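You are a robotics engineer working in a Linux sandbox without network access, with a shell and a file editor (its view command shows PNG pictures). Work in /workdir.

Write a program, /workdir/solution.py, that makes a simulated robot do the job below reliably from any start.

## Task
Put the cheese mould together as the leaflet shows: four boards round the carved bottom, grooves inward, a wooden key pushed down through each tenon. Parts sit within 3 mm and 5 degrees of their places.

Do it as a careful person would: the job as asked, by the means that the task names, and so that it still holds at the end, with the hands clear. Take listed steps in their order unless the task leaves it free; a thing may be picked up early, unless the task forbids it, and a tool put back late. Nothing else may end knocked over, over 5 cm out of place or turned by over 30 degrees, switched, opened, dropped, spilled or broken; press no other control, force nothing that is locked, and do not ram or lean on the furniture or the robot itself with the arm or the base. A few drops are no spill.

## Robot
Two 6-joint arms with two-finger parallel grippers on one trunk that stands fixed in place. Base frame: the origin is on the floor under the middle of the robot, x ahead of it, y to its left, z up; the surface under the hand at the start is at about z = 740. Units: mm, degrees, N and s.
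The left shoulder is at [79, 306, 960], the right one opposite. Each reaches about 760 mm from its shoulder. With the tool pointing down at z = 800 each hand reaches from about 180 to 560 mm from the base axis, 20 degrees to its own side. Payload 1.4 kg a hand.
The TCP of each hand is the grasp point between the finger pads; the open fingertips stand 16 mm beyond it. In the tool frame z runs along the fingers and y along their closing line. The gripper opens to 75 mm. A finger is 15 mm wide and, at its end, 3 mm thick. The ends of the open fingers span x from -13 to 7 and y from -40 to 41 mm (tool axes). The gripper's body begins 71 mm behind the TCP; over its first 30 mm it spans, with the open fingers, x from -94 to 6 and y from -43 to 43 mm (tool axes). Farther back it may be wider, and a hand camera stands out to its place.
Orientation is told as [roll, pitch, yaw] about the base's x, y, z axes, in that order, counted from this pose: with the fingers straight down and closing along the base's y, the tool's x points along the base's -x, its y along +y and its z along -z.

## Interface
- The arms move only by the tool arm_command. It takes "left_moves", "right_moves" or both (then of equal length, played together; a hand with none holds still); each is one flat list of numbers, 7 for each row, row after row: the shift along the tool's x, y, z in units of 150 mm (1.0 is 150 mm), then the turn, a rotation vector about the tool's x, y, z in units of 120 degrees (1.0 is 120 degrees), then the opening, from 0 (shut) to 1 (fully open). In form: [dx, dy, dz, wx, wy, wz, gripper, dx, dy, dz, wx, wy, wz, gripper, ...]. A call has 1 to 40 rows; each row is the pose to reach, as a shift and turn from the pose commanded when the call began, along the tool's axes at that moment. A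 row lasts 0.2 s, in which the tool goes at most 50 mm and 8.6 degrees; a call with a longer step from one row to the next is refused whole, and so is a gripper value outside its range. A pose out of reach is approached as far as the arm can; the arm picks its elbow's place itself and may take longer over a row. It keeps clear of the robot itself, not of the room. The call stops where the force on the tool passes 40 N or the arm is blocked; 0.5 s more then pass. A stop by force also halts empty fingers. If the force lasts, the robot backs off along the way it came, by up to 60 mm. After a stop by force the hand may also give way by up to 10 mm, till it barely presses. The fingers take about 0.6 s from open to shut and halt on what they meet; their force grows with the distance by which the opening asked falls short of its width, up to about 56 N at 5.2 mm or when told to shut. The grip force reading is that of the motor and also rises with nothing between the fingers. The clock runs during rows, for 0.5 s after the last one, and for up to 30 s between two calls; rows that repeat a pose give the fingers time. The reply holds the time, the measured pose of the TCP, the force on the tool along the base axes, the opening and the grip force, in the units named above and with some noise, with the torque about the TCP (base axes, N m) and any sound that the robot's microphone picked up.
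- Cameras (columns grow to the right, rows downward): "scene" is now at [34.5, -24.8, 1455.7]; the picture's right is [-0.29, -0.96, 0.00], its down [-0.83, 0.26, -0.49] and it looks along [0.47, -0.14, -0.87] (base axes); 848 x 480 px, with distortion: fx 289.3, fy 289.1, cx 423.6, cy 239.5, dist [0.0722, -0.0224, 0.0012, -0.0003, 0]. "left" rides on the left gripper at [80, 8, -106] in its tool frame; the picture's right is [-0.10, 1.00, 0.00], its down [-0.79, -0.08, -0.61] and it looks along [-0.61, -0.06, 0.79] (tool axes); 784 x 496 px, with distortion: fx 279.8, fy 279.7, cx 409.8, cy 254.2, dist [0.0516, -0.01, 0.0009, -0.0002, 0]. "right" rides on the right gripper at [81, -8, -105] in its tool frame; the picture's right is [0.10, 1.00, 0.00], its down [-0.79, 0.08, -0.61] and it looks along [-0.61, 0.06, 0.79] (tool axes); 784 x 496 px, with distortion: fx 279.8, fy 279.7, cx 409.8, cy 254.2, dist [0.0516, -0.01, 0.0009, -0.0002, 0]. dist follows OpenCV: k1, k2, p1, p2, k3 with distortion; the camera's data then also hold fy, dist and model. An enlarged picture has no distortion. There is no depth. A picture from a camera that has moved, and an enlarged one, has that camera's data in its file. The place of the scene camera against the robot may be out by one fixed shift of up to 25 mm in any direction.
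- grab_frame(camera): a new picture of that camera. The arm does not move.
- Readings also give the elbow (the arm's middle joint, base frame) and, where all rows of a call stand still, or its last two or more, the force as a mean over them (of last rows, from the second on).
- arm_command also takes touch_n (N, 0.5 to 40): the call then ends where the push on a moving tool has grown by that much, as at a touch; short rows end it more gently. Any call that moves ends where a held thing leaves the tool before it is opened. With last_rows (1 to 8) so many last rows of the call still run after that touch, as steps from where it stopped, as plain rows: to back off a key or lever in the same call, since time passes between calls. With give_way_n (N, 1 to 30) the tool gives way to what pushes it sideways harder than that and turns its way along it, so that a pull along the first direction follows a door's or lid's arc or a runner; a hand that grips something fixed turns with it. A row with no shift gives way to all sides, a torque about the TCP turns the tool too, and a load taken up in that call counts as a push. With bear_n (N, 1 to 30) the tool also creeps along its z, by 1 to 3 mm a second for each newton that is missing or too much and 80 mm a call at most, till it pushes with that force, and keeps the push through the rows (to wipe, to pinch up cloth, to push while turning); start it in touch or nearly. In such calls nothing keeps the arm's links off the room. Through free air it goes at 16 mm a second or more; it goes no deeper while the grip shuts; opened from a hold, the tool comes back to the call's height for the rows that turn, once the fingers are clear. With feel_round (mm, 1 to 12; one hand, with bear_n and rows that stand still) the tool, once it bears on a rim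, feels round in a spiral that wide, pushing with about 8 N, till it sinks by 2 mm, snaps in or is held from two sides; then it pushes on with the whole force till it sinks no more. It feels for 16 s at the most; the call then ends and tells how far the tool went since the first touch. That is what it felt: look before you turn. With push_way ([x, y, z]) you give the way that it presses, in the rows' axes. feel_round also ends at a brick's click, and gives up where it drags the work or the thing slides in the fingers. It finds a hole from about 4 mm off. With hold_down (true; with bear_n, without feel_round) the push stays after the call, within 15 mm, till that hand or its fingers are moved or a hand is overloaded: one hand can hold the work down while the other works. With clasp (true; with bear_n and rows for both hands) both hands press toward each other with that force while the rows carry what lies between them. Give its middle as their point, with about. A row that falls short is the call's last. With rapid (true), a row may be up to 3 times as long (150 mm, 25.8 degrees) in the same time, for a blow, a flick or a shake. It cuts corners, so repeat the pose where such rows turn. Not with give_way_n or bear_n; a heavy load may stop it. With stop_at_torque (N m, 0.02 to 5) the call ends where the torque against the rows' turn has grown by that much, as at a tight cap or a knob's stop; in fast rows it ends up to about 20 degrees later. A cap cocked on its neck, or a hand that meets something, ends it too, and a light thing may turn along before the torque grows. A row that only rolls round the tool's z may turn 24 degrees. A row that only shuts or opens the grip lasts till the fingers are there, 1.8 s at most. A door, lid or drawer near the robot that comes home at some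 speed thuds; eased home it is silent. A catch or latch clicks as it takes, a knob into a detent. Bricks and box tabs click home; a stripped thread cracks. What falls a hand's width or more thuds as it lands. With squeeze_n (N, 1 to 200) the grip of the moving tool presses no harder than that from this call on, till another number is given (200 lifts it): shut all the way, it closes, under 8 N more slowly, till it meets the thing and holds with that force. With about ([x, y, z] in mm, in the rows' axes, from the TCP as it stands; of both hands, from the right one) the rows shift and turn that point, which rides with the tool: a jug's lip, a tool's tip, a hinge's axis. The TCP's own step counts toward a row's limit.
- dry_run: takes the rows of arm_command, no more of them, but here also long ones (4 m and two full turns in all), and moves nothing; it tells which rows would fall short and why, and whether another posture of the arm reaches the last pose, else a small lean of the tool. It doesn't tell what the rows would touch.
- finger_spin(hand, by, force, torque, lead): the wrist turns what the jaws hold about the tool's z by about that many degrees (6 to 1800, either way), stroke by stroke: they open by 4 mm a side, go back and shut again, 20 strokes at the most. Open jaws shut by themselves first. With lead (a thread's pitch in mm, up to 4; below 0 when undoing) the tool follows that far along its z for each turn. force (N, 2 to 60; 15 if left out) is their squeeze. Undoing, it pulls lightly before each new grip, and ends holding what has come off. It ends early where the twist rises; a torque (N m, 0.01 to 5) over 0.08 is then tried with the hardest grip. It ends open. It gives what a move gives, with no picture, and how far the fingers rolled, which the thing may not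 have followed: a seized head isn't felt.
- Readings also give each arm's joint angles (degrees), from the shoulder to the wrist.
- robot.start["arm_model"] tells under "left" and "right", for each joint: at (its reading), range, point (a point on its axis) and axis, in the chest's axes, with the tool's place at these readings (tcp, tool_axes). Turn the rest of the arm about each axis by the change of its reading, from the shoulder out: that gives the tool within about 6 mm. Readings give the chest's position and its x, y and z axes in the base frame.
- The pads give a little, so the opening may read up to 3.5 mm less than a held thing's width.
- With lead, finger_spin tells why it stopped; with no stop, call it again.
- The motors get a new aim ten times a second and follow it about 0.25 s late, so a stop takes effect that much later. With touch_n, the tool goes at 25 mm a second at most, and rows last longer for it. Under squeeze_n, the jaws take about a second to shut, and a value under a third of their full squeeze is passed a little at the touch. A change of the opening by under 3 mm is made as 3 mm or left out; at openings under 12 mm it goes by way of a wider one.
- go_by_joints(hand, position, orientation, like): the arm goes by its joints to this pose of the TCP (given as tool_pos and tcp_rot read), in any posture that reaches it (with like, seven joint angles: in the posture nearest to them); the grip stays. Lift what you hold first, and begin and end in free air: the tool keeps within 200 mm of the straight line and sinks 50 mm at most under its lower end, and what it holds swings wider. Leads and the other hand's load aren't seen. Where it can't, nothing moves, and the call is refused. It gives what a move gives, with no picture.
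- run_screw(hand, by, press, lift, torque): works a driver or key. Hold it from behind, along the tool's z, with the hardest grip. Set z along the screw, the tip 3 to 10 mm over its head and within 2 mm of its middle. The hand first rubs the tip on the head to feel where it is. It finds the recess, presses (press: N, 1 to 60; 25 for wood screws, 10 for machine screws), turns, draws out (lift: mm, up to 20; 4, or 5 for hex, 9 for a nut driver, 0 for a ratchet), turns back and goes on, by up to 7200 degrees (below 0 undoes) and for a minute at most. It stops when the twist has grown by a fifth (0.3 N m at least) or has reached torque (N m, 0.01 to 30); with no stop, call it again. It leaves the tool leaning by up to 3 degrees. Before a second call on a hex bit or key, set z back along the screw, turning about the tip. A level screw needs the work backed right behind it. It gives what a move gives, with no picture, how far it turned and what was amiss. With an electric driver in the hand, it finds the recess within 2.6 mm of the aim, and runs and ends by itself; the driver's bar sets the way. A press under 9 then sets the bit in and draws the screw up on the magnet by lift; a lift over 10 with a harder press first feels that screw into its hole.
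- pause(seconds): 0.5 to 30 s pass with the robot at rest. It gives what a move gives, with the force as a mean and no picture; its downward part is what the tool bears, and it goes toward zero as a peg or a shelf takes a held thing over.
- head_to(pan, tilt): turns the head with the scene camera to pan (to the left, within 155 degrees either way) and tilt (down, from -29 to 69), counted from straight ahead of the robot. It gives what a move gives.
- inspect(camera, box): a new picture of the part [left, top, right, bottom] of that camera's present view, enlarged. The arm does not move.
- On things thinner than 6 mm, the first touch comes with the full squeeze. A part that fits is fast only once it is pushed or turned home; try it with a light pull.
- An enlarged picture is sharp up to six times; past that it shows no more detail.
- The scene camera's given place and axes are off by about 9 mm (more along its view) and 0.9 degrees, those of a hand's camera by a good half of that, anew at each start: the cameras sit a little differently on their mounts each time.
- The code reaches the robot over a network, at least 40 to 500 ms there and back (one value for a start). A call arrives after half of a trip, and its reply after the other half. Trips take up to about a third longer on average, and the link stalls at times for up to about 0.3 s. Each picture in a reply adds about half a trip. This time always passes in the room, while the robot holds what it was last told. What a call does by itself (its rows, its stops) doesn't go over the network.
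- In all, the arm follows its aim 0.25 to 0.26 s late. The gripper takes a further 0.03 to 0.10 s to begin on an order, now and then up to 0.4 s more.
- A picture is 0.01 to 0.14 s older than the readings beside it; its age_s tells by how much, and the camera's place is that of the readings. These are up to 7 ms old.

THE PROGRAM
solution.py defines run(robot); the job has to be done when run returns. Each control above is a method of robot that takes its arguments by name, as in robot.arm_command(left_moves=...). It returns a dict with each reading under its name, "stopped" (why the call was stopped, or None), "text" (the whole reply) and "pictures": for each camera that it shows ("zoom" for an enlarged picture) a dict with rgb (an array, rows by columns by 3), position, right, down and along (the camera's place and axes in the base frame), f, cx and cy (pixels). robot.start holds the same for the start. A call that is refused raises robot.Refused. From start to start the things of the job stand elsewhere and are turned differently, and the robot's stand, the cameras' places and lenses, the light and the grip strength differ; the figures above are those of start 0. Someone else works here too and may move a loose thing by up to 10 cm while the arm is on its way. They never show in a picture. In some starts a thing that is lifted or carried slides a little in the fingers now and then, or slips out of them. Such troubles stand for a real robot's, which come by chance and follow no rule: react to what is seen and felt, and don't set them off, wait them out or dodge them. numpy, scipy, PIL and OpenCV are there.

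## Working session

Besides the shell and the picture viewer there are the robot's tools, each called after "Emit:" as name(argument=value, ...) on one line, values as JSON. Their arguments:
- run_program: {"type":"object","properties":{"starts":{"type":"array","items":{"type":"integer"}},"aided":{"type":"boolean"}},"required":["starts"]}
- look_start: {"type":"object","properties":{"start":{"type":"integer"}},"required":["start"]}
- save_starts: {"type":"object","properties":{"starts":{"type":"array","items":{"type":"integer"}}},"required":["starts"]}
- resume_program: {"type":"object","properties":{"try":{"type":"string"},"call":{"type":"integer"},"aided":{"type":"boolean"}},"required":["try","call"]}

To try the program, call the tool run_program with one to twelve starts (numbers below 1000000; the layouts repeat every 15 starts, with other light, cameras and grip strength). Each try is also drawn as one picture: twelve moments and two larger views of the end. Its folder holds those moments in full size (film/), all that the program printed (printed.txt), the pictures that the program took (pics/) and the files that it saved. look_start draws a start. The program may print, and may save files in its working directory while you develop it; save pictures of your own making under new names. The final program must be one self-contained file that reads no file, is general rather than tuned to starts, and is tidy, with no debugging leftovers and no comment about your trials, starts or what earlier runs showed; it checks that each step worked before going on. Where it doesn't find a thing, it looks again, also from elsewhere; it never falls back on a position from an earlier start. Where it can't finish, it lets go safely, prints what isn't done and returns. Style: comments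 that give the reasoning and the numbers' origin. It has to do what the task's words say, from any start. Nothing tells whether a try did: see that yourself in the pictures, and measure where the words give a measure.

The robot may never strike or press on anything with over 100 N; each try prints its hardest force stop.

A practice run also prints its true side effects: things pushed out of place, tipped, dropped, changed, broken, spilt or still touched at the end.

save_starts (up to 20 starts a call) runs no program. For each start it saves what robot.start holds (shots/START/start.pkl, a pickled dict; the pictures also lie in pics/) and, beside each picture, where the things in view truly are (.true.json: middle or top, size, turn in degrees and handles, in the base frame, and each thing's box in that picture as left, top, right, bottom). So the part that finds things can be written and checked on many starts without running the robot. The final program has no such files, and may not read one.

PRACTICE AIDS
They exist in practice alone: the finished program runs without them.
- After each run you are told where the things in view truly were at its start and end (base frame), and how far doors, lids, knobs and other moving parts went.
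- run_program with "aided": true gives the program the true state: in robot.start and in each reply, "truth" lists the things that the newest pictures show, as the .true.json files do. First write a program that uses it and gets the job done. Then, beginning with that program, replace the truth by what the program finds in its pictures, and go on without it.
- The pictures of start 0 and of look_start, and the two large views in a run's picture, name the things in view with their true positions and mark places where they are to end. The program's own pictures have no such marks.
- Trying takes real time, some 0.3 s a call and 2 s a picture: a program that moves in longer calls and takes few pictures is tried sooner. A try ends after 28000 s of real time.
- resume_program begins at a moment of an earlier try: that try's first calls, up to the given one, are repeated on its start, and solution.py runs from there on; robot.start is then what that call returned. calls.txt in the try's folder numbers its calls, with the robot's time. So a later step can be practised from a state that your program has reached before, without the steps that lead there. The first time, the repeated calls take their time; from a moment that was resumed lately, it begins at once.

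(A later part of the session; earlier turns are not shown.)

```bash
cd /workdir; sed -n '/^SEAT_MORTISE/,$p' runs/017_start17/log.txt | grep -v '^  pic' | cut -c1-190 | head -130
```

```text
SEAT_MORTISE_BOARD mortise3@[314.6 213.8 778.5] 1
  mv left 4 t250 [292.7 214.2 905.4] lag [-2.1 1.8 -4.1] F [0.0 -1.0 -4.9] w 17.6  
  mv left 3 t252 [343.0 128.6 902.1] lag [-1.3 0.5 -3.0] F [-5.7 5.0 -3.7] w 17.6  
  mv right 16 t255 [349.6 -142.2 904.7] lag [-0.5 -1.9 -0.3] F [5.5 2.2 0.6] w 74.9  
  mv left 5 t258 [343.6 128.5 826.1] lag [0.8 0.1 0.6] F [-0.9 0.2 0.0] w 17.6  
  mv left 2 t259 [344.9 127.2 794.7] lag [1.0 -0.7 0.1] F [-0.5 -0.3 -0.4] w 17.6  
  mv left 3 t261 [343.3 128.0 786.8] lag [-0.0 -0.1 0.8] F [-0.2 -0.9 0.8] w 17.6  
  >> mortise [-22.  -30.8] [-1.5 -66.6 1.4][0.1 -0.0 -3.4] [-1.9 -0.6] []
  mv left 5 t263 [342.5 122.2 785.3] lag [-1.0 2.5 1.4] F [-1.7 1.9 0.4] w 17.6  
  >> mortise [-18.  -25.6] [-1.9 -62.1 0.1][-0.1 -0.1 -2.8] [-1.   0.5] []
  mv left 5 t266 [342.1 114.1 785.4] lag [-1.3 4.2 2.1] F [-2.0 2.4 2.2] w 17.6  
  >> mortise [ -9.1 -16.9] [-1.7 -53.5 0.0][-0.2 -0.1 -2.9] [-0.7  0.8] []
  mv left 5 t268 [341.6 109.1 785.2] lag [-1.6 4.7 2.3] F [-2.1 2.5 0.9] w 17.6  
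  >> mortise [ -3.9 -11.7] [-1.5 -48.4 0.2][-0.3 -0.1 -2.9] [-0.7  0.7] []
  mv left 5 t270 [342.0 105.0 785.4] lag [-0.7 6.3 2.6] F [-5.8 5.4 1.2] w 17.6  
  >> mortise [-0.3 -7.9] [-2.3 -44.7 0.1][-0.4 -0.0 -2.7] [0.3 1.7] []
  mv left 5 t272 [342.0 104.3 785.3] lag [-0.4 6.4 2.7] F [-1.7 2.0 2.0] w 17.6  
  >> mortise [ 0.7 -6.6] [-2.4 -43.6 0.0][-0.4 -0.0 -2.6] [0.4 2. ] []
  mv left 6 t275 [341.7 102.8 785.4] lag [-0.7 5.2 3.0] F [-2.9 2.1 1.8] w 17.6  
  >> mortise [ 2.8 -5.2] [-2.1 -41.8 0.1][-0.3 -0.0 -2.9] [0.2 1.8] []
  mv left 5 t277 [339.0 96.4 785.3] lag [-0.8 6.6 2.9] F [-6.3 5.8 3.8] w 17.6  
  >> mortise [9.5 1.1] [0.2 -35.2 -0.0][-0.4 0.0 -3.1] [-0.4 -0.2] []
  mv left 6 t280 [339.7 94.8 785.5] lag [-0.0 5.5 3.4] F [-2.0 3.2 1.3] w 17.6  
  >> mortise [10.8  2.9] [-0.3 -33.6 -0.1][-0.2 -0.0 -2.9] [0.2 0.4] []
  mv left 6 t282 [338.4 83.4 785.4] lag [-0.4 5.0 3.4] F [-0.7 2.6 7.1] w 17.6  
  >> mortise [16.8 16.2] [-0.0 -23.7 -0.0][0.1 -0.1 0.3] [-1.  -0.3] []
  mv left 6 t285 [338.0 72.1 785.5] lag [-1.1 6.7 3.7] F [-1.4 2.7 2.6] w 17.6  
  >> mortise [27.5 27.8] [-0.0 -12.6 -0.1][-0.2 -0.0 0.7] [-0.4  0.2] []
  mv left 5 t287 [337.7 60.8 785.6] lag [-0.4 7.2 3.9] F [-3.8 4.8 1.9] w 17.6  
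  >> mortise [39.4 39.1] [-0.5 -1.0 -0.2][-0.3 -0.0 0.7] [-0.3  0.3] []
  mv left 2 t289 [338.2 59.9 785.4] lag [-0.1 9.0 4.1] F [-2.1 3.2 1.4] w 17.6  
  >> mortise [39.6 39.4] [-0.8 -0.4 -0.3][-0.3 -0.0 0.6] [-0.4  0.3] []
RELEASE mortise3@[362.6 59.3 739.7]
  mv left 2 t291 [338.2 54.5 783.4] lag [0.1 3.5 2.1] F [-1.9 0.7 1.0] w 37.8  
  mv left 4 t292 [336.2 56.9 826.3] lag [-0.3 1.7 -4.9] F [-0.3 0.6 -1.7] w 37.8  
PICK mortise4@[490.3 -224.6 740.0] right c0.9 o38
  mv left 4 t294 [337.1 55.3 906.2] lag [0.5 1.2 -4.6] F [-0.5 -0.5 -3.2] w 37.8  
  mv left 20 t299 [189.6 541.0 965.0] lag [-0.2 1.1 -0.3] F [2.5 4.4 1.0] w 37.8  
  mv right 12 t302 [466.3 -228.1 906.3] lag [2.0 1.8 1.1] F [-2.3 0.3 -1.6] w 38.1  
  mv right 3 t303 [462.9 -230.8 836.4] lag [2.2 1.2 4.3] F [1.9 1.4 2.2] w 38.1  
  mv right 1 t305 [464.2 -229.7 820.8] lag [1.4 1.1 3.5] F [-1.7 0.0 0.7] w 38.1  
  mv right 2 t306 [465.3 -229.5 785.9] lag [2.4 1.2 3.6] F [1.4 -0.3 2.0] w 38.1  
  mv right 2 t307 [464.7 -229.5 785.7] lag [1.8 0.7 3.0] F [-2.3 0.5 -0.1] w 17.6  
  mv right 4 t309 [461.3 -230.0 819.9] lag [-1.7 0.8 -7.6] F [2.4 -0.2 -2.6] w 17.6  
SEAT_MORTISE_BOARD mortise4@[486.0 -226.2 772.9] 0
  mv right 4 t310 [461.6 -230.1 904.6] lag [-1.3 1.0 -8.4] F [-6.6 -1.2 -3.9] w 17.6  
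  mv right 6 t312 [322.4 -139.2 901.3] lag [-0.5 -0.4 -3.8] F [5.3 1.9 -1.5] w 17.6  
  mv left 17 t316 [362.5 126.3 905.4] lag [-2.9 2.0 0.5] F [-1.9 1.6 -0.4] w 74.6  
  mv right 4 t318 [323.2 -137.3 825.7] lag [1.4 1.2 0.4] F [-3.0 -2.5 0.7] w 17.6  
  mv right 2 t320 [322.3 -138.3 794.7] lag [0.8 0.8 0.4] F [-0.8 -0.4 0.7] w 17.6  
  mv right 2 t322 [322.9 -137.5 787.4] lag [0.4 1.0 0.8] F [0.6 0.3 -1.1] w 17.6  
  >> mortise [-29.5 -21.5] [-1.7 -65.7 1.8][-0.1 -0.2 -2.7] [0.8 0.2] [array([39.5, 39.4])]
  mv right 5 t324 [322.9 -134.4 785.8] lag [-0.4 -3.0 1.4] F [0.2 -1.9 0.8] w 17.6  
  >> mortise [-27.8 -19.4] [-1.7 -64.0 0.3][-0.3 -0.0 -2.9] [ 0.8 -0. ] [array([39.6, 39.4])]
  mv right 5 t326 [323.9 -123.4 785.9] lag [-0.7 -3.2 2.0] F [0.2 -1.6 1.1] w 17.6  
  >> mortise [-16.3  -8. ] [-1.4 -52.6 0.4][-0.4 0.0 -2.9] [1.  0.2] [array([39.7, 39.6])]
  mv right 5 t329 [324.5 -119.6 785.6] lag [-0.8 -4.1 2.2] F [-4.5 -5.1 1.3] w 17.6  
  >> mortise [-12.1  -3.5] [-1.0 -48.2 0.5][-0.3 0.0 -3.0] [ 0.8 -0. ] [array([39.7, 39.5])]
  mv right 5 t331 [325.2 -115.2 785.7] lag [-0.6 -5.3 2.4] F [-1.5 -2.7 1.7] w 17.6  
  >> mortise [-7.7  0.9] [-0.6 -43.8 0.2][-0.3 0.0 -3.0] [ 0.6 -0.2] [array([39.9, 39.5])]
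  mv right 6 t333 [325.4 -114.1 785.7] lag [-0.4 -5.0 2.6] F [-1.7 -2.5 0.6] w 17.6  
  >> mortise [-6.5  2.1] [-0.7 -42.5 0.3][-0.2 0.1 -3.0] [ 0.8 -0.1] [array([39.9, 39.4])]
  mv right 5 t336 [326.2 -105.4 785.7] lag [-1.2 -4.6 2.7] F [-2.6 -2.4 1.7] w 17.6  
  >> mortise [ 2.2 10.2] [-0.3 -34.1 0.2][-0.3 0.1 -2.8] [0.9 0.6] [array([40.1, 39.3])]
  mv right 6 t338 [325.7 -97.8 785.7] lag [-1.8 -4.4 2.8] F [-1.8 -2.4 0.9] w 17.6  
  >> mortise [14.9 15.4] [-0.8 -25.0 0.3][0.0 0.1 0.4] [0.8 0.2] [array([40.1, 39.4])]
  mv right 5 t341 [326.3 -87.5 785.6] lag [-1.4 -6.6 2.8] F [-4.5 -5.1 2.0] w 17.6  
  >> mortise [25.6 25.5] [-0.8 -14.4 0.3][-0.1 0.0 0.8] [ 0.3 -0.2] [array([40.5, 39.4])]
  mv right 5 t343 [326.6 -75.8 785.7] lag [-1.3 -6.5 3.0] F [-1.3 -2.9 2.4] w 17.6  
  >> mortise [37.5 36.9] [-1.1 -2.9 0.3][-0.2 -0.0 0.9] [-0.  -0.3] [array([40.2, 39.6])]
  mv right 5 t345 [327.3 -73.1 785.4] lag [-0.5 -6.8 2.8] F [-1.5 -3.6 1.9] w 17.6  
  >> mortise [39.2 39.5] [-1.0 -0.4 0.1][-0.2 -0.0 0.5] [ 0.1 -0.3] [array([40.3, 39.7])]
  mv right 2 t347 [327.2 -72.2 785.6] lag [-0.7 -8.9 2.9] F [-1.7 -4.1 2.8] w 17.6  
  >> mortise [39.1 39.4] [-1.0 -0.3 0.2][-0.4 -0.0 0.4] [ 0.1 -0.2] [array([40.3, 39.7])]
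  mv right 2 t349 [326.9 -69.5 785.8] lag [-1.2 -9.0 3.0] F [-0.8 -4.0 1.9] w 17.6  
  >> mortise [41.  39.2] [-1.3 -0.1 0.3][-0.7 -0.0 0.1] [0.4 0.1] [array([38.4, 39.8])]
  mv right 2 t350 [327.1 -68.3 785.8] lag [-1.2 -10.4 3.0] F [-2.1 -3.7 2.3] w 17.6  
  >> mortise [39.7 39.2] [-1.2 -0.1 0.3][-1.0 0.0 -0.1] [0.9 0.3] [array([39.8, 39.8])]
  mv right 2 t352 [326.9 -67.0 785.7] lag [-1.6 -11.9 3.0] F [-0.9 -3.4 2.9] w 17.6  
  >> mortise [39.7 39.2] [-1.4 -0.1 0.3][-1.2 0.0 -0.0] [0.7 0.3] [array([39.7, 39.8])]
  mv right 2 t354 [327.3 -64.8 785.7] lag [-1.2 -12.6 3.1] F [-1.1 -4.0 2.0] w 17.6  
  >> mortise [42.  39.1] [-1.2 -0.1 0.2][-1.3 0.0 -0.0] [0.6 0.5] [array([37.5, 40. ])]
  mv right 2 t356 [326.9 -61.6 785.7] lag [-1.6 -12.3 3.1] F [-1.2 -4.3 2.9] w 17.6  
  >> mortise [39.6 39. ] [-1.2 -0.1 0.1][-1.4 0.0 -0.1] [0.8 0.4] [array([40.1, 40.1])]
  mv right 2 t357 [327.7 -59.8 785.8] lag [-1.2 -13.3 3.2] F [-3.7 -5.6 2.9] w 17.6  
  >> mortise [39.6 39.1] [-1.2 -0.3 0.3][-1.5 0.1 0.0] [1.3 0.6] [array([39.9, 39.9])]
  mv right 2 t359 [327.8 -60.0 785.9] lag [0.0 0.0 0.0] F [-1.6 -3.6 2.6] w 17.6  
TROUBLE the right arm stopped: out of reach in seat_mortise_board
```

```bash
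cd /workdir; sed -n '/^SEAT_MORTISE/,$p' runs/017_start34/log.txt | grep -v '^  pic' | cut -c1-190 | head -80
```

```text
SEAT_MORTISE_BOARD mortise4@[443.8 -349.6 775.7] 0
  mv right 4 t212 [419.4 -349.9 905.2] lag [-3.3 0.3 -7.2] F [-7.4 2.3 -3.5] w 17.6  
  mv right 8 t215 [338.6 -134.0 901.0] lag [-1.3 0.4 -4.3] F [3.1 1.0 -1.7] w 17.6  
  mv left 16 t218 [347.8 136.3 905.2] lag [-2.0 1.6 0.2] F [3.8 -1.4 -0.4] w 75.0  
  mv right 4 t220 [339.1 -134.5 825.8] lag [-0.4 0.4 0.4] F [-1.1 -0.6 0.3] w 17.6  
  mv right 2 t222 [339.7 -134.6 794.6] lag [-1.3 -0.2 -0.2] F [1.2 0.5 -0.3] w 17.6  
  mv right 3 t223 [340.2 -133.8 786.6] lag [-1.4 -1.1 -0.7] F [-2.2 -0.3 -0.8] w 17.6  
  >> mortise [-22.9 -31.1] [1.6 -67.6 1.5][-0.4 0.1 3.1] [-0.1  0.7] []
  mv right 5 t225 [340.2 -127.0 785.1] lag [-0.2 -2.4 -0.1] F [-2.2 -2.3 -0.1] w 17.6  
  >> mortise [-16.9 -24.7] [2.6 -61.1 0.7][-0.1 -0.0 2.9] [-1.5 -0.8] []
  mv right 5 t227 [337.0 -118.6 785.1] lag [-1.3 -2.6 0.5] F [-2.2 -1.9 -0.5] w 17.6  
  >> mortise [ -7.2 -15.3] [-0.2 -51.6 0.7][-0.1 -0.1 3.0] [0.9 1.7] []
  mv right 5 t229 [338.3 -114.3 785.1] lag [-0.1 -2.8 0.9] F [-1.3 -1.9 1.4] w 17.6  
  >> mortise [ -3.1 -11.1] [1.1 -47.5 0.6][-0.2 -0.0 2.9] [-0.6  0.2] []
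  mv right 5 t231 [337.0 -109.3 785.4] lag [-0.6 -3.2 1.6] F [1.6 -1.1 0.0] w 17.6  
  >> mortise [ 1.5 -6.4] [0.3 -42.8 0.6][-0.0 -0.0 2.9] [0.1 0.7] []
  mv right 5 t233 [336.5 -102.0 784.8] lag [-0.7 -4.3 1.2] F [-2.7 -3.0 1.8] w 17.6  
  >> mortise [8.7 0.9] [0.2 -35.6 0.6][-0.1 -0.0 2.8] [-0.2  0.3] []
  mv right 6 t236 [336.0 -101.1 785.1] lag [-1.1 -3.9 1.7] F [-1.7 -1.7 1.4] w 17.6  
  >> mortise [10.1  1.7] [0.0 -34.4 0.6][0.0 -0.1 3.1] [0.1 0.6] []
  mv right 6 t238 [335.2 -91.5 785.0] lag [-1.3 -4.3 1.8] F [-1.9 -3.2 1.7] w 17.6  
  >> mortise [13.7 13.1] [-0.2 -26.7 0.5][0.1 0.0 -0.3] [1.2 0.4] []
  mv right 5 t240 [336.1 -80.5 785.1] lag [-0.3 -5.1 2.0] F [-1.7 -2.9 1.9] w 17.6  
  >> mortise [24.4 24. ] [1.1 -16.1 0.5][-0.2 0.0 -0.5] [ 0.5 -0.5] []
  mv right 5 t242 [336.0 -69.3 785.3] lag [-0.0 -5.6 2.2] F [-1.6 -2.2 2.1] w 17.6  
  >> mortise [34.8 35.4] [0.9 -5.3 0.3][-0.2 0.1 -1.4] [1.1 0.3] []
  mv right 5 t244 [336.4 -65.7 785.3] lag [-0.7 -6.2 2.4] F [-1.4 -1.9 1.4] w 17.6  
  >> mortise [38.5 39.2] [0.8 -1.7 0.2][-0.3 0.2 -1.8] [1.3 0.6] []
  mv right 2 t245 [336.2 -64.3 785.3] lag [-1.0 -8.0 2.5] F [-1.9 -3.3 1.2] w 17.6  
  >> mortise [39.4 39.2] [0.9 -1.2 0.0][-0.5 0.2 -1.5] [1.1 0.5] []
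  mv right 2 t247 [336.2 -62.4 785.2] lag [-1.1 -8.9 2.4] F [-1.1 -3.7 1.8] w 17.6  
  >> mortise [39.3 39.1] [1.1 -0.7 0.0][-0.7 0.2 -0.9] [0.4 0.4] []
  mv right 2 t248 [336.0 -60.8 785.0] lag [-1.1 -10.0 2.4] F [-1.4 -3.4 1.9] w 17.6  
  >> mortise [39.1 39.1] [1.0 -0.5 0.2][-0.8 0.2 -0.5] [0.3 0.4] []
  mv right 2 t250 [336.0 -57.8 785.0] lag [-1.0 -9.7 2.3] F [-1.3 -3.9 1.6] w 17.6  
  >> mortise [39.2 39.1] [1.2 0.1 0.1][-1.0 0.2 -0.1] [0.1 0.3] []
  mv right 2 t251 [336.4 -56.0 785.1] lag [-0.5 -10.5 2.3] F [-1.2 -3.0 1.7] w 17.6  
  >> mortise [39.1 39. ] [1.1 -0.1 0.2][-1.1 0.2 -0.1] [-0.1  0.4] []
  mv right 2 t253 [335.6 -52.8 785.4] lag [-1.3 -10.4 2.6] F [-0.9 -4.0 2.1] w 17.6  
  >> mortise [39.4 39.1] [0.6 -0.0 0.2][-1.2 0.2 -0.1] [-0.   0.2] []
  mv right 2 t254 [335.7 -50.4 785.2] lag [-1.1 -10.9 2.5] F [-1.6 -3.9 2.2] w 17.6  
  >> mortise [39.3 39.1] [0.8 -0.0 0.2][-1.2 0.1 -0.1] [-0.3 -0.1] []
  mv right 2 t256 [335.6 -47.3 785.4] lag [-1.2 -10.7 2.8] F [-0.7 -3.3 2.3] w 17.6  
  >> mortise [39.3 39.1] [0.8 -0.1 0.2][-1.3 0.1 -0.1] [ 0.  -0.1] []
  mv right 2 t257 [335.8 -45.2 785.3] lag [-1.2 -11.5 2.7] F [-0.8 -4.3 2.2] w 17.6  
  >> mortise [39.3 39.1] [0.9 -0.1 0.2][-1.4 0.1 -0.1] [-0.3 -0.1] []
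  mv right 2 t258 [335.9 -42.1 785.4] lag [-1.0 -11.5 2.9] F [-1.8 -4.0 1.7] w 17.6  
  >> mortise [39.3 39.1] [1.2 -0.1 0.1][-1.4 0.1 -0.1] [-0.2 -0.3] []
  mv right 2 t260 [335.7 -38.7 785.4] lag [-1.2 -10.9 2.9] F [-1.2 -4.5 1.6] w 17.6  
  >> mortise [39.3 39.1] [0.9 -0.1 0.2][-1.5 0.1 -0.1] [ 0.1 -0.4] []
  mv right 2 t261 [336.1 -39.1 785.5] lag [0.0 0.0 0.0] F [-1.1 -3.1 2.2] w 17.6  
TROUBLE the right arm stopped: out of reach in seat_mortise_board
```

```bash
cd /workdir; ls; wc -l src/*; cat src/10_geometry.py src/20_shapes.py
```

```text
dev
pics
runs
shots
solution.py
src
start0
tools
  140 src/10_geometry.py
  160 src/20_shapes.py
  182 src/30_world.py
  240 src/40_seeing.py
  151 src/50_rig.py
   51 src/55_mould.py
   95 src/60_finding.py
  259 src/70_planning.py
  137 src/80_handling.py
  175 src/85_seating.py
  119 src/90_run.py
 1709 total
import itertools
from dataclasses import dataclass, replace

import cv2
import numpy as np
from scipy.ndimage import gaussian_filter1d
from scipy.spatial import ConvexHull
from scipy.spatial.transform import Rotation

# Lengths are in mm and angles in degrees; twists (shift, rotation vector) are in mm and radians.
TABLE = 740.0
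HANDS = ("left", "right")
SIDE = {"left": 1, "right": -1}
OTHER = {"left": "right", "right": "left"}


class Trouble(Exception):
    """A step did not go as planned; the table has to be looked over again."""


# ---------------------------------------------------------------- rigid motions

def shift(x=0.0, y=0.0, z=0.0):
    """A translation. As with turn(), arrays give a stack of 4 x 4 matrices."""
    x, y, z = np.broadcast_arrays(x, y, z)
    pose = np.tile(np.eye(4), x.shape + (1, 1))
    pose[..., :3, 3] = np.stack([x, y, z], -1)
    return pose


def turn(axis, degrees):
    angle = np.radians(degrees)
    i, j = {"x": (1, 2), "y": (2, 0), "z": (0, 1)}[axis]
    pose = np.tile(np.eye(4), np.shape(angle) + (1, 1))
    pose[..., i, i] = pose[..., j, j] = np.cos(angle)
    pose[..., j, i], pose[..., i, j] = np.sin(angle), -np.sin(angle)
    return pose


def on_table(x, y, yaw):
    return shift(x, y, TABLE) @ turn("z", yaw)


def inv(pose):
    back = np.array(pose)
    back[..., :3, :3] = np.swapaxes(pose[..., :3, :3], -1, -2)
    back[..., :3, 3:] = -back[..., :3, :3] @ pose[..., :3, 3:]
    return back


def carry(pose, points):
    """Points (n x 3) moved by a pose or by each of a stack of poses."""
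    return np.asarray(points, float) @ np.swapaxes(pose[..., :3, :3], -1, -2) + pose[..., None, :3, 3]


def from_twist(twist):
    pose = shift(*twist[:3])
    pose[:3, :3] = Rotation.from_rotvec(twist[3:]).as_matrix()
    return pose


def to_twist(pose):
    return np.r_[pose[:3, 3], Rotation.from_matrix(pose[:3, :3]).as_rotvec()]


def adjoint(pose):
    """Maps a twist in the pose's own axes to one about the base origin."""
    matrix = np.zeros((6, 6))
    matrix[:3, :3] = matrix[3:, 3:] = pose[:3, :3]
    matrix[:3, 3:] = np.cross(pose[:3, 3], pose[:3, :3].T).T
    return matrix


def apart(a, b):
    """Distance and angle between two poses."""
    twist = to_twist(inv(a) @ b)
    return np.linalg.norm(twist[:3]), np.degrees(np.linalg.norm(twist[3:]))


def yaw_of(pose):
    return np.degrees(np.arctan2(pose[..., 1, 0], pose[..., 0, 0]))


def wrap(angle, period=360.0):
    return (angle + period / 2) % period - period / 2


DOWN = turn("y", 180)  # the tool's axes with the fingers straight down, closing along y


# ---------------------------------------------------------------- the arms
# Link sizes and joint ranges as robot.start["arm_model"] gives them. The joints are: swing,
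# shoulder, elbow, wrist pitch (these three about parallel axes), wrist lean, roll.

SHOULDER_OUT, UPPER_ARM, FOREARM, WRIST_LINK = 20.0, 264.0, (-60.0, 245.0), 74.0
WRIST_TO_TCP = (44.0, 0.0, 166.3)
ELBOW_STRAIGHT = np.degrees(np.arctan2(-FOREARM[0], FOREARM[1]))
JOINT_LOW = np.array([-148, -88, ELBOW_STRAIGHT, -88, -88, -118])
JOINT_HIGH = np.array([148, 118, 175, 88, 88, 118])
JOINT_AXES = "zyyyxz"
LINKS = [shift(SHOULDER_OUT), shift(z=UPPER_ARM), shift(FOREARM[0], 0, FOREARM[1]),
         shift(z=WRIST_LINK), shift(), shift(*WRIST_TO_TCP)]


def arm_base(hand):
    return np.array([60.0, 300.0 * SIDE[hand], 960.0])


def forward(hand, angles):
    """The frames of the six joints, then the tool's."""
    pose, frames = shift(*arm_base(hand)), []
    for axis, angle, link in zip(JOINT_AXES, angles, LINKS):
        frames.append(pose @ turn(axis, angle))
        pose = frames[-1] @ link
    return frames + [pose]


def inverse(hand, pose):
    """Joint angles, elbow up, for a pose or a stack of them. Too far gives a straight elbow."""
    wrist = pose[..., :3, 3] - pose[..., :3, :3] @ WRIST_TO_TCP - arm_base(hand)
    swing = np.degrees(np.arctan2(wrist[..., 1], wrist[..., 0]))
    axes = turn("z", -swing) @ pose
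    pitch = np.arctan2(axes[..., 0, 2], axes[..., 2, 2]) % (2 * np.pi)
    lean = -np.arcsin(np.clip(axes[..., 1, 2], -1, 1))
    roll = np.arctan2(axes[..., 1, 0], axes[..., 1, 1])
    out = np.hypot(wrist[..., 0], wrist[..., 1]) - SHOULDER_OUT - WRIST_LINK * np.sin(pitch)
    up = wrist[..., 2] - WRIST_LINK * np.cos(pitch)
    fore = np.hypot(*FOREARM)
    bend = np.arccos(np.clip((out ** 2 + up ** 2 - UPPER_ARM ** 2 - fore ** 2) / (2 * UPPER_ARM * fore), -1, 1))
    shoulder = np.arctan2(out, up) - np.arctan2(fore * np.sin(bend), UPPER_ARM + fore * np.cos(bend))
    elbow = bend + np.radians(ELBOW_STRAIGHT)
    rest = np.degrees(np.stack([shoulder, elbow, pitch - shoulder - elbow, lean, roll], -1))
    return np.concatenate([swing[..., None], rest], -1)


def leeway(hand, pose, errors):
    """Degrees left to the nearest joint limit. The last 20 degrees of the elbow gain only
    8 mm of reach, so they count as spent."""
    angles = inverse(hand, pose) - errors
    return np.minimum(angles - JOINT_LOW - [0, 0, 20, 0, 0, 0], JOINT_HIGH - angles).min(-1)


# ---------------------------------------------------------------- shapes
# The outer sizes are the parts' own; the joints' sizes were measured in enlarged pictures, to
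# about 0.2 mm. A board's frame: x along it, groove towards +y, z up from the edge it stands on.
# A key's frame: x across its broad face, z up from its tip.

BOARD_END, BOARD_FACE, BOARD_TOP = 98.0, 9.0, 64.0
SHOULDER = 58.0                      # half the length of a tenon board without its tenons
SEAT = SHOULDER + BOARD_FACE         # from the mould's middle to any board's middle
TENON_Z, MORTISE_Z = (31.1, 50.9), (30.0, 51.9)
MORTISE_X = (57.25, 76.9)
KEY_HOLE_X, KEY_HOLE_Y = (76.8, 85.4), 4.65
GROOVE_Z, GROOVE_DEPTH = (10.6, 23.0), 4.5
PLATE_EDGE, PLATE_Z = 62.0, (12.3, 22.0)
KEY_NECK, KEY_TOP, KEY_FACE = 28.0, 62.0, 3.5
HOLDER_SIZE, HOLDER_HOLE, KEY_IN_HOLDER = (55.0, 18.0, 29.5), 30.0, 2.0
BOARD_STAR, PLATE_STAR = (2.0, 10.6, 19.4, 3.3), (5.3, 25.8, 46.6, 7.9)
STAR_Z = 31.4

# Colours: the table, the bottom and mortise boards, the tenon boards, holders, keys, the robot, anything.
GREEN, PINE, RED, OCHRE, DARK, GREY, ANY = range(7)


def box(x, y, z):
    return np.array(list(itertools.product(x, y, z)), float)


def both(half):
    return -half, half


def rectangle(u, v):
    return [(u[0], v[0]), (u[1], v[0]), (u[1], v[1]), (u[0], v[1])]


def ring(corners):
    return list(zip(corners, corners[1:] + corners[:1]))


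def prism(a, b):
    return ring(a) + ring(b) + list(zip(a, b))


def petals(inner, waist, outer, half_width):
    """The eight lozenges of a carved star."""
    lozenge = [(inner, 0, 0), (waist, half_width, 0), (outer, 0, 0), (waist, -half_width, 0)]
    return carry(turn("z", np.arange(0, 360, 45)), lozenge)[..., :2]


class Shape:
    """Edges to match in pictures, and convex solids that hide things and must not be run into."""

    def __init__(self, colour, solids, edges=(), marks=()):
        self.colour, self.solids = colour, solids
        self.edges = np.array([*edges, *marks], float).reshape(-1, 2, 3)
        self.is_mark = np.arange(len(self.edges)) >= len(edges)  # carvings and the rims of holes
        self.corners = np.vstack(solids)
        self.boxes = np.array([(np.min(solid, 0), np.max(solid, 0)) for solid in solids], float)
        hulls = [np.unique(ConvexHull(solid).equations.round(5), axis=0) for solid in solids]
        most = max(map(len, hulls))
        self.planes = np.array([hull[np.arange(most) % len(hull)] for hull in hulls])
        self.middle = (self.corners.min(0) + self.corners.max(0)) / 2
        self.radius = np.linalg.norm(self.corners - self.middle, axis=1).max()

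    def holds(self, points, margin=0.0):
        return np.any(np.all((points >= self.boxes[:, :1] - margin) & (points <= self.boxes[:, 1:] + margin), 2), 0)

    def cast(self, eye, rays):
        """For rays from the eye, in the shape's axes: how far along each it is hit, and on which face."""
        depth, face = np.full(len(rays), np.inf), np.zeros(len(rays), int)
        offset = self.middle - eye
        miss = offset @ offset - (rays @ offset) ** 2 / np.einsum("ij,ij->i", rays, rays)
        near = np.flatnonzero(miss < self.radius ** 2)
        for planes in self.planes:
            slope = rays[near] @ planes[:, :3].T + 1e-12
            crossing = -(planes[:, :3] @ eye + planes[:, 3]) / slope
            entries = np.where(slope < 0, crossing, -np.inf)
            entry, leave = entries.max(1), np.where(slope > 0, crossing, np.inf).min(1)
            hit = (entry < leave) & (entry > 0) & (entry < depth[near] - 1e-6)
            depth[near[hit]] = entry[hit]
            # Faces that lie in one plane get one number.
            face[near[hit]] = np.round(planes @ (701, 307, 101, 10))[entries[hit].argmax(1)]
        return depth, face


def grooved(half_length):
    floor = BOARD_FACE - GROOVE_DEPTH
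    profile = [(-BOARD_FACE, 0), (BOARD_FACE, 0), (BOARD_FACE, GROOVE_Z[0]), (floor, GROOVE_Z[0]),
               (floor, GROOVE_Z[1]), (BOARD_FACE, GROOVE_Z[1]), (BOARD_FACE, BOARD_TOP), (-BOARD_FACE, BOARD_TOP)]
    edges = prism(*[[(x, y, z) for y, z in profile] for x in both(half_length)])
    marks = [edge for petal in petals(*BOARD_STAR) for edge in ring([(u, -BOARD_FACE, STAR_Z + v) for u, v in petal])]
    solids = [box(both(half_length), both(BOARD_FACE), (0, GROOVE_Z[0])),
              box(both(half_length), (-BOARD_FACE, floor), GROOVE_Z),
              box(both(half_length), both(BOARD_FACE), (GROOVE_Z[1], BOARD_TOP))]
    return solids, edges, marks


def tenon_board():
    solids, edges, marks = grooved(SHOULDER)
    low, high = TENON_Z
    for end in (1, -1):
        # The tenon is as thick as the board; only the top and underside of its tip are chamfered.
        root, bevel, tip = [[(end * x, y, z) for y, z in rectangle(both(BOARD_FACE), (low + cut, high - cut))]
                            for x, cut in ((SHOULDER, 0), (BOARD_END - 3.2, 0), (BOARD_END, 2.7))]
        edges += [ring(root)[0], ring(root)[2]] + ring(tip) + list(zip(root, bevel)) + list(zip(bevel, tip))
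        marks += ring([(end * x, y, high) for x, y in rectangle(KEY_HOLE_X, both(KEY_HOLE_Y))])
        solids.append(np.array(root + bevel + tip))
    return Shape(RED, solids, edges, marks)


def mortise_board():
    solids, edges, marks = grooved(BOARD_END)
    for end, y in itertools.product((1, -1), both(BOARD_FACE)):
        marks += ring([(end * x, y, z) for x, z in rectangle(MORTISE_X, MORTISE_Z)])
    return Shape(PINE, solids, edges, marks)


def carved_bottom():
    square = rectangle(both(PLATE_EDGE), both(PLATE_EDGE))
    edges = prism(*[[(x, y, z) for x, y in square] for z in PLATE_Z])
    marks = [edge for petal in petals(*PLATE_STAR) for edge in ring([(x, y, PLATE_Z[1]) for x, y in petal])]
    return Shape(PINE, [box(both(PLATE_EDGE), both(PLATE_EDGE), PLATE_Z)], edges, marks)


def wooden_key():
    half = [(2.0, 0), (4.0, 6.0), (4.0, KEY_NECK), (8.7, KEY_NECK), (12.0, KEY_TOP)]
    outline = half + [(-x, z) for x, z in half[::-1]]
    solids = [np.array([(sign * x, y, z) for x, z in piece for sign in (1, -1) for y in both(KEY_FACE)])
              for piece in (half[:3], half[3:])]
    return Shape(DARK, solids, prism(*[[(x, y, z) for x, z in outline] for y in both(KEY_FACE)]))


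def key_holder():
    x, y, z = HOLDER_SIZE
    edges = prism(*[[(u, v, w) for u, v in rectangle(both(x), both(y))] for w in (0, z)])
    return Shape(OCHRE, [box(both(x), both(y), (0, z))], edges)


def finger(sign):
    """One finger in tool axes, with its pad at y = 0; its outline was fitted to the hand cameras'
    pictures at several openings."""
    tip, heel, back = (7.2, 0, 14.2), (-4.8, -0.5, 11.6), (-38.5, 1.4, -26.5)
    nail, knee, cheek = (8.0, 2.65, 14.8), (8.0, 7.6, -13.0), (8.1, 20.8, -44.8)
    end = np.array([tip, heel, nail, knee, (-4.8, 2.65, 11.6), (7.2, 0, -13), (-26.5, 0, -13), (-26.5, 7.6, -13)])
    root = np.vstack([box((-26.5, 8), (0, 7.6), (-13,)), box((-72, 9), (0, 28), (-64,))])
    edges = np.array([(tip, heel), (heel, back), (tip, nail), (nail, knee), (knee, cheek)])
    return Shape(GREY, [end * (1, sign, 1), root * (1, sign, 1)], edges * (1, sign, 1))


SHAPES = {"bottom": carved_bottom(), "tenon": tenon_board(), "mortise": mortise_board(),
          "key": wooden_key(), "holder": key_holder()}
FINGERS = {sign: finger(sign) for sign in (1, -1)}
# The rest of the robot is only roughed out, on the large side: the gripper's body, the wrist, the
# hand camera with its stalk, and the two long links in their joints' frames.
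PALM = Shape(ANY, [box((-98, 12), both(52), (-115, -60)), box((-85, -3), both(41), (-280, -115))])
CAMERA_MOUNT = Shape(ANY, [box((62, 106), both(28), (-136, -92)), box((-10, 80), both(20), (-160, -105))])
ARM_LINKS = {1: Shape(ANY, [box(both(42), both(42), (0, 300))]),
             2: Shape(ANY, [box((-105, 10), both(45), (-40, 290))])}
TRUNK = Shape(ANY, [box((-200, 165), both(435), (600, 865))])
```

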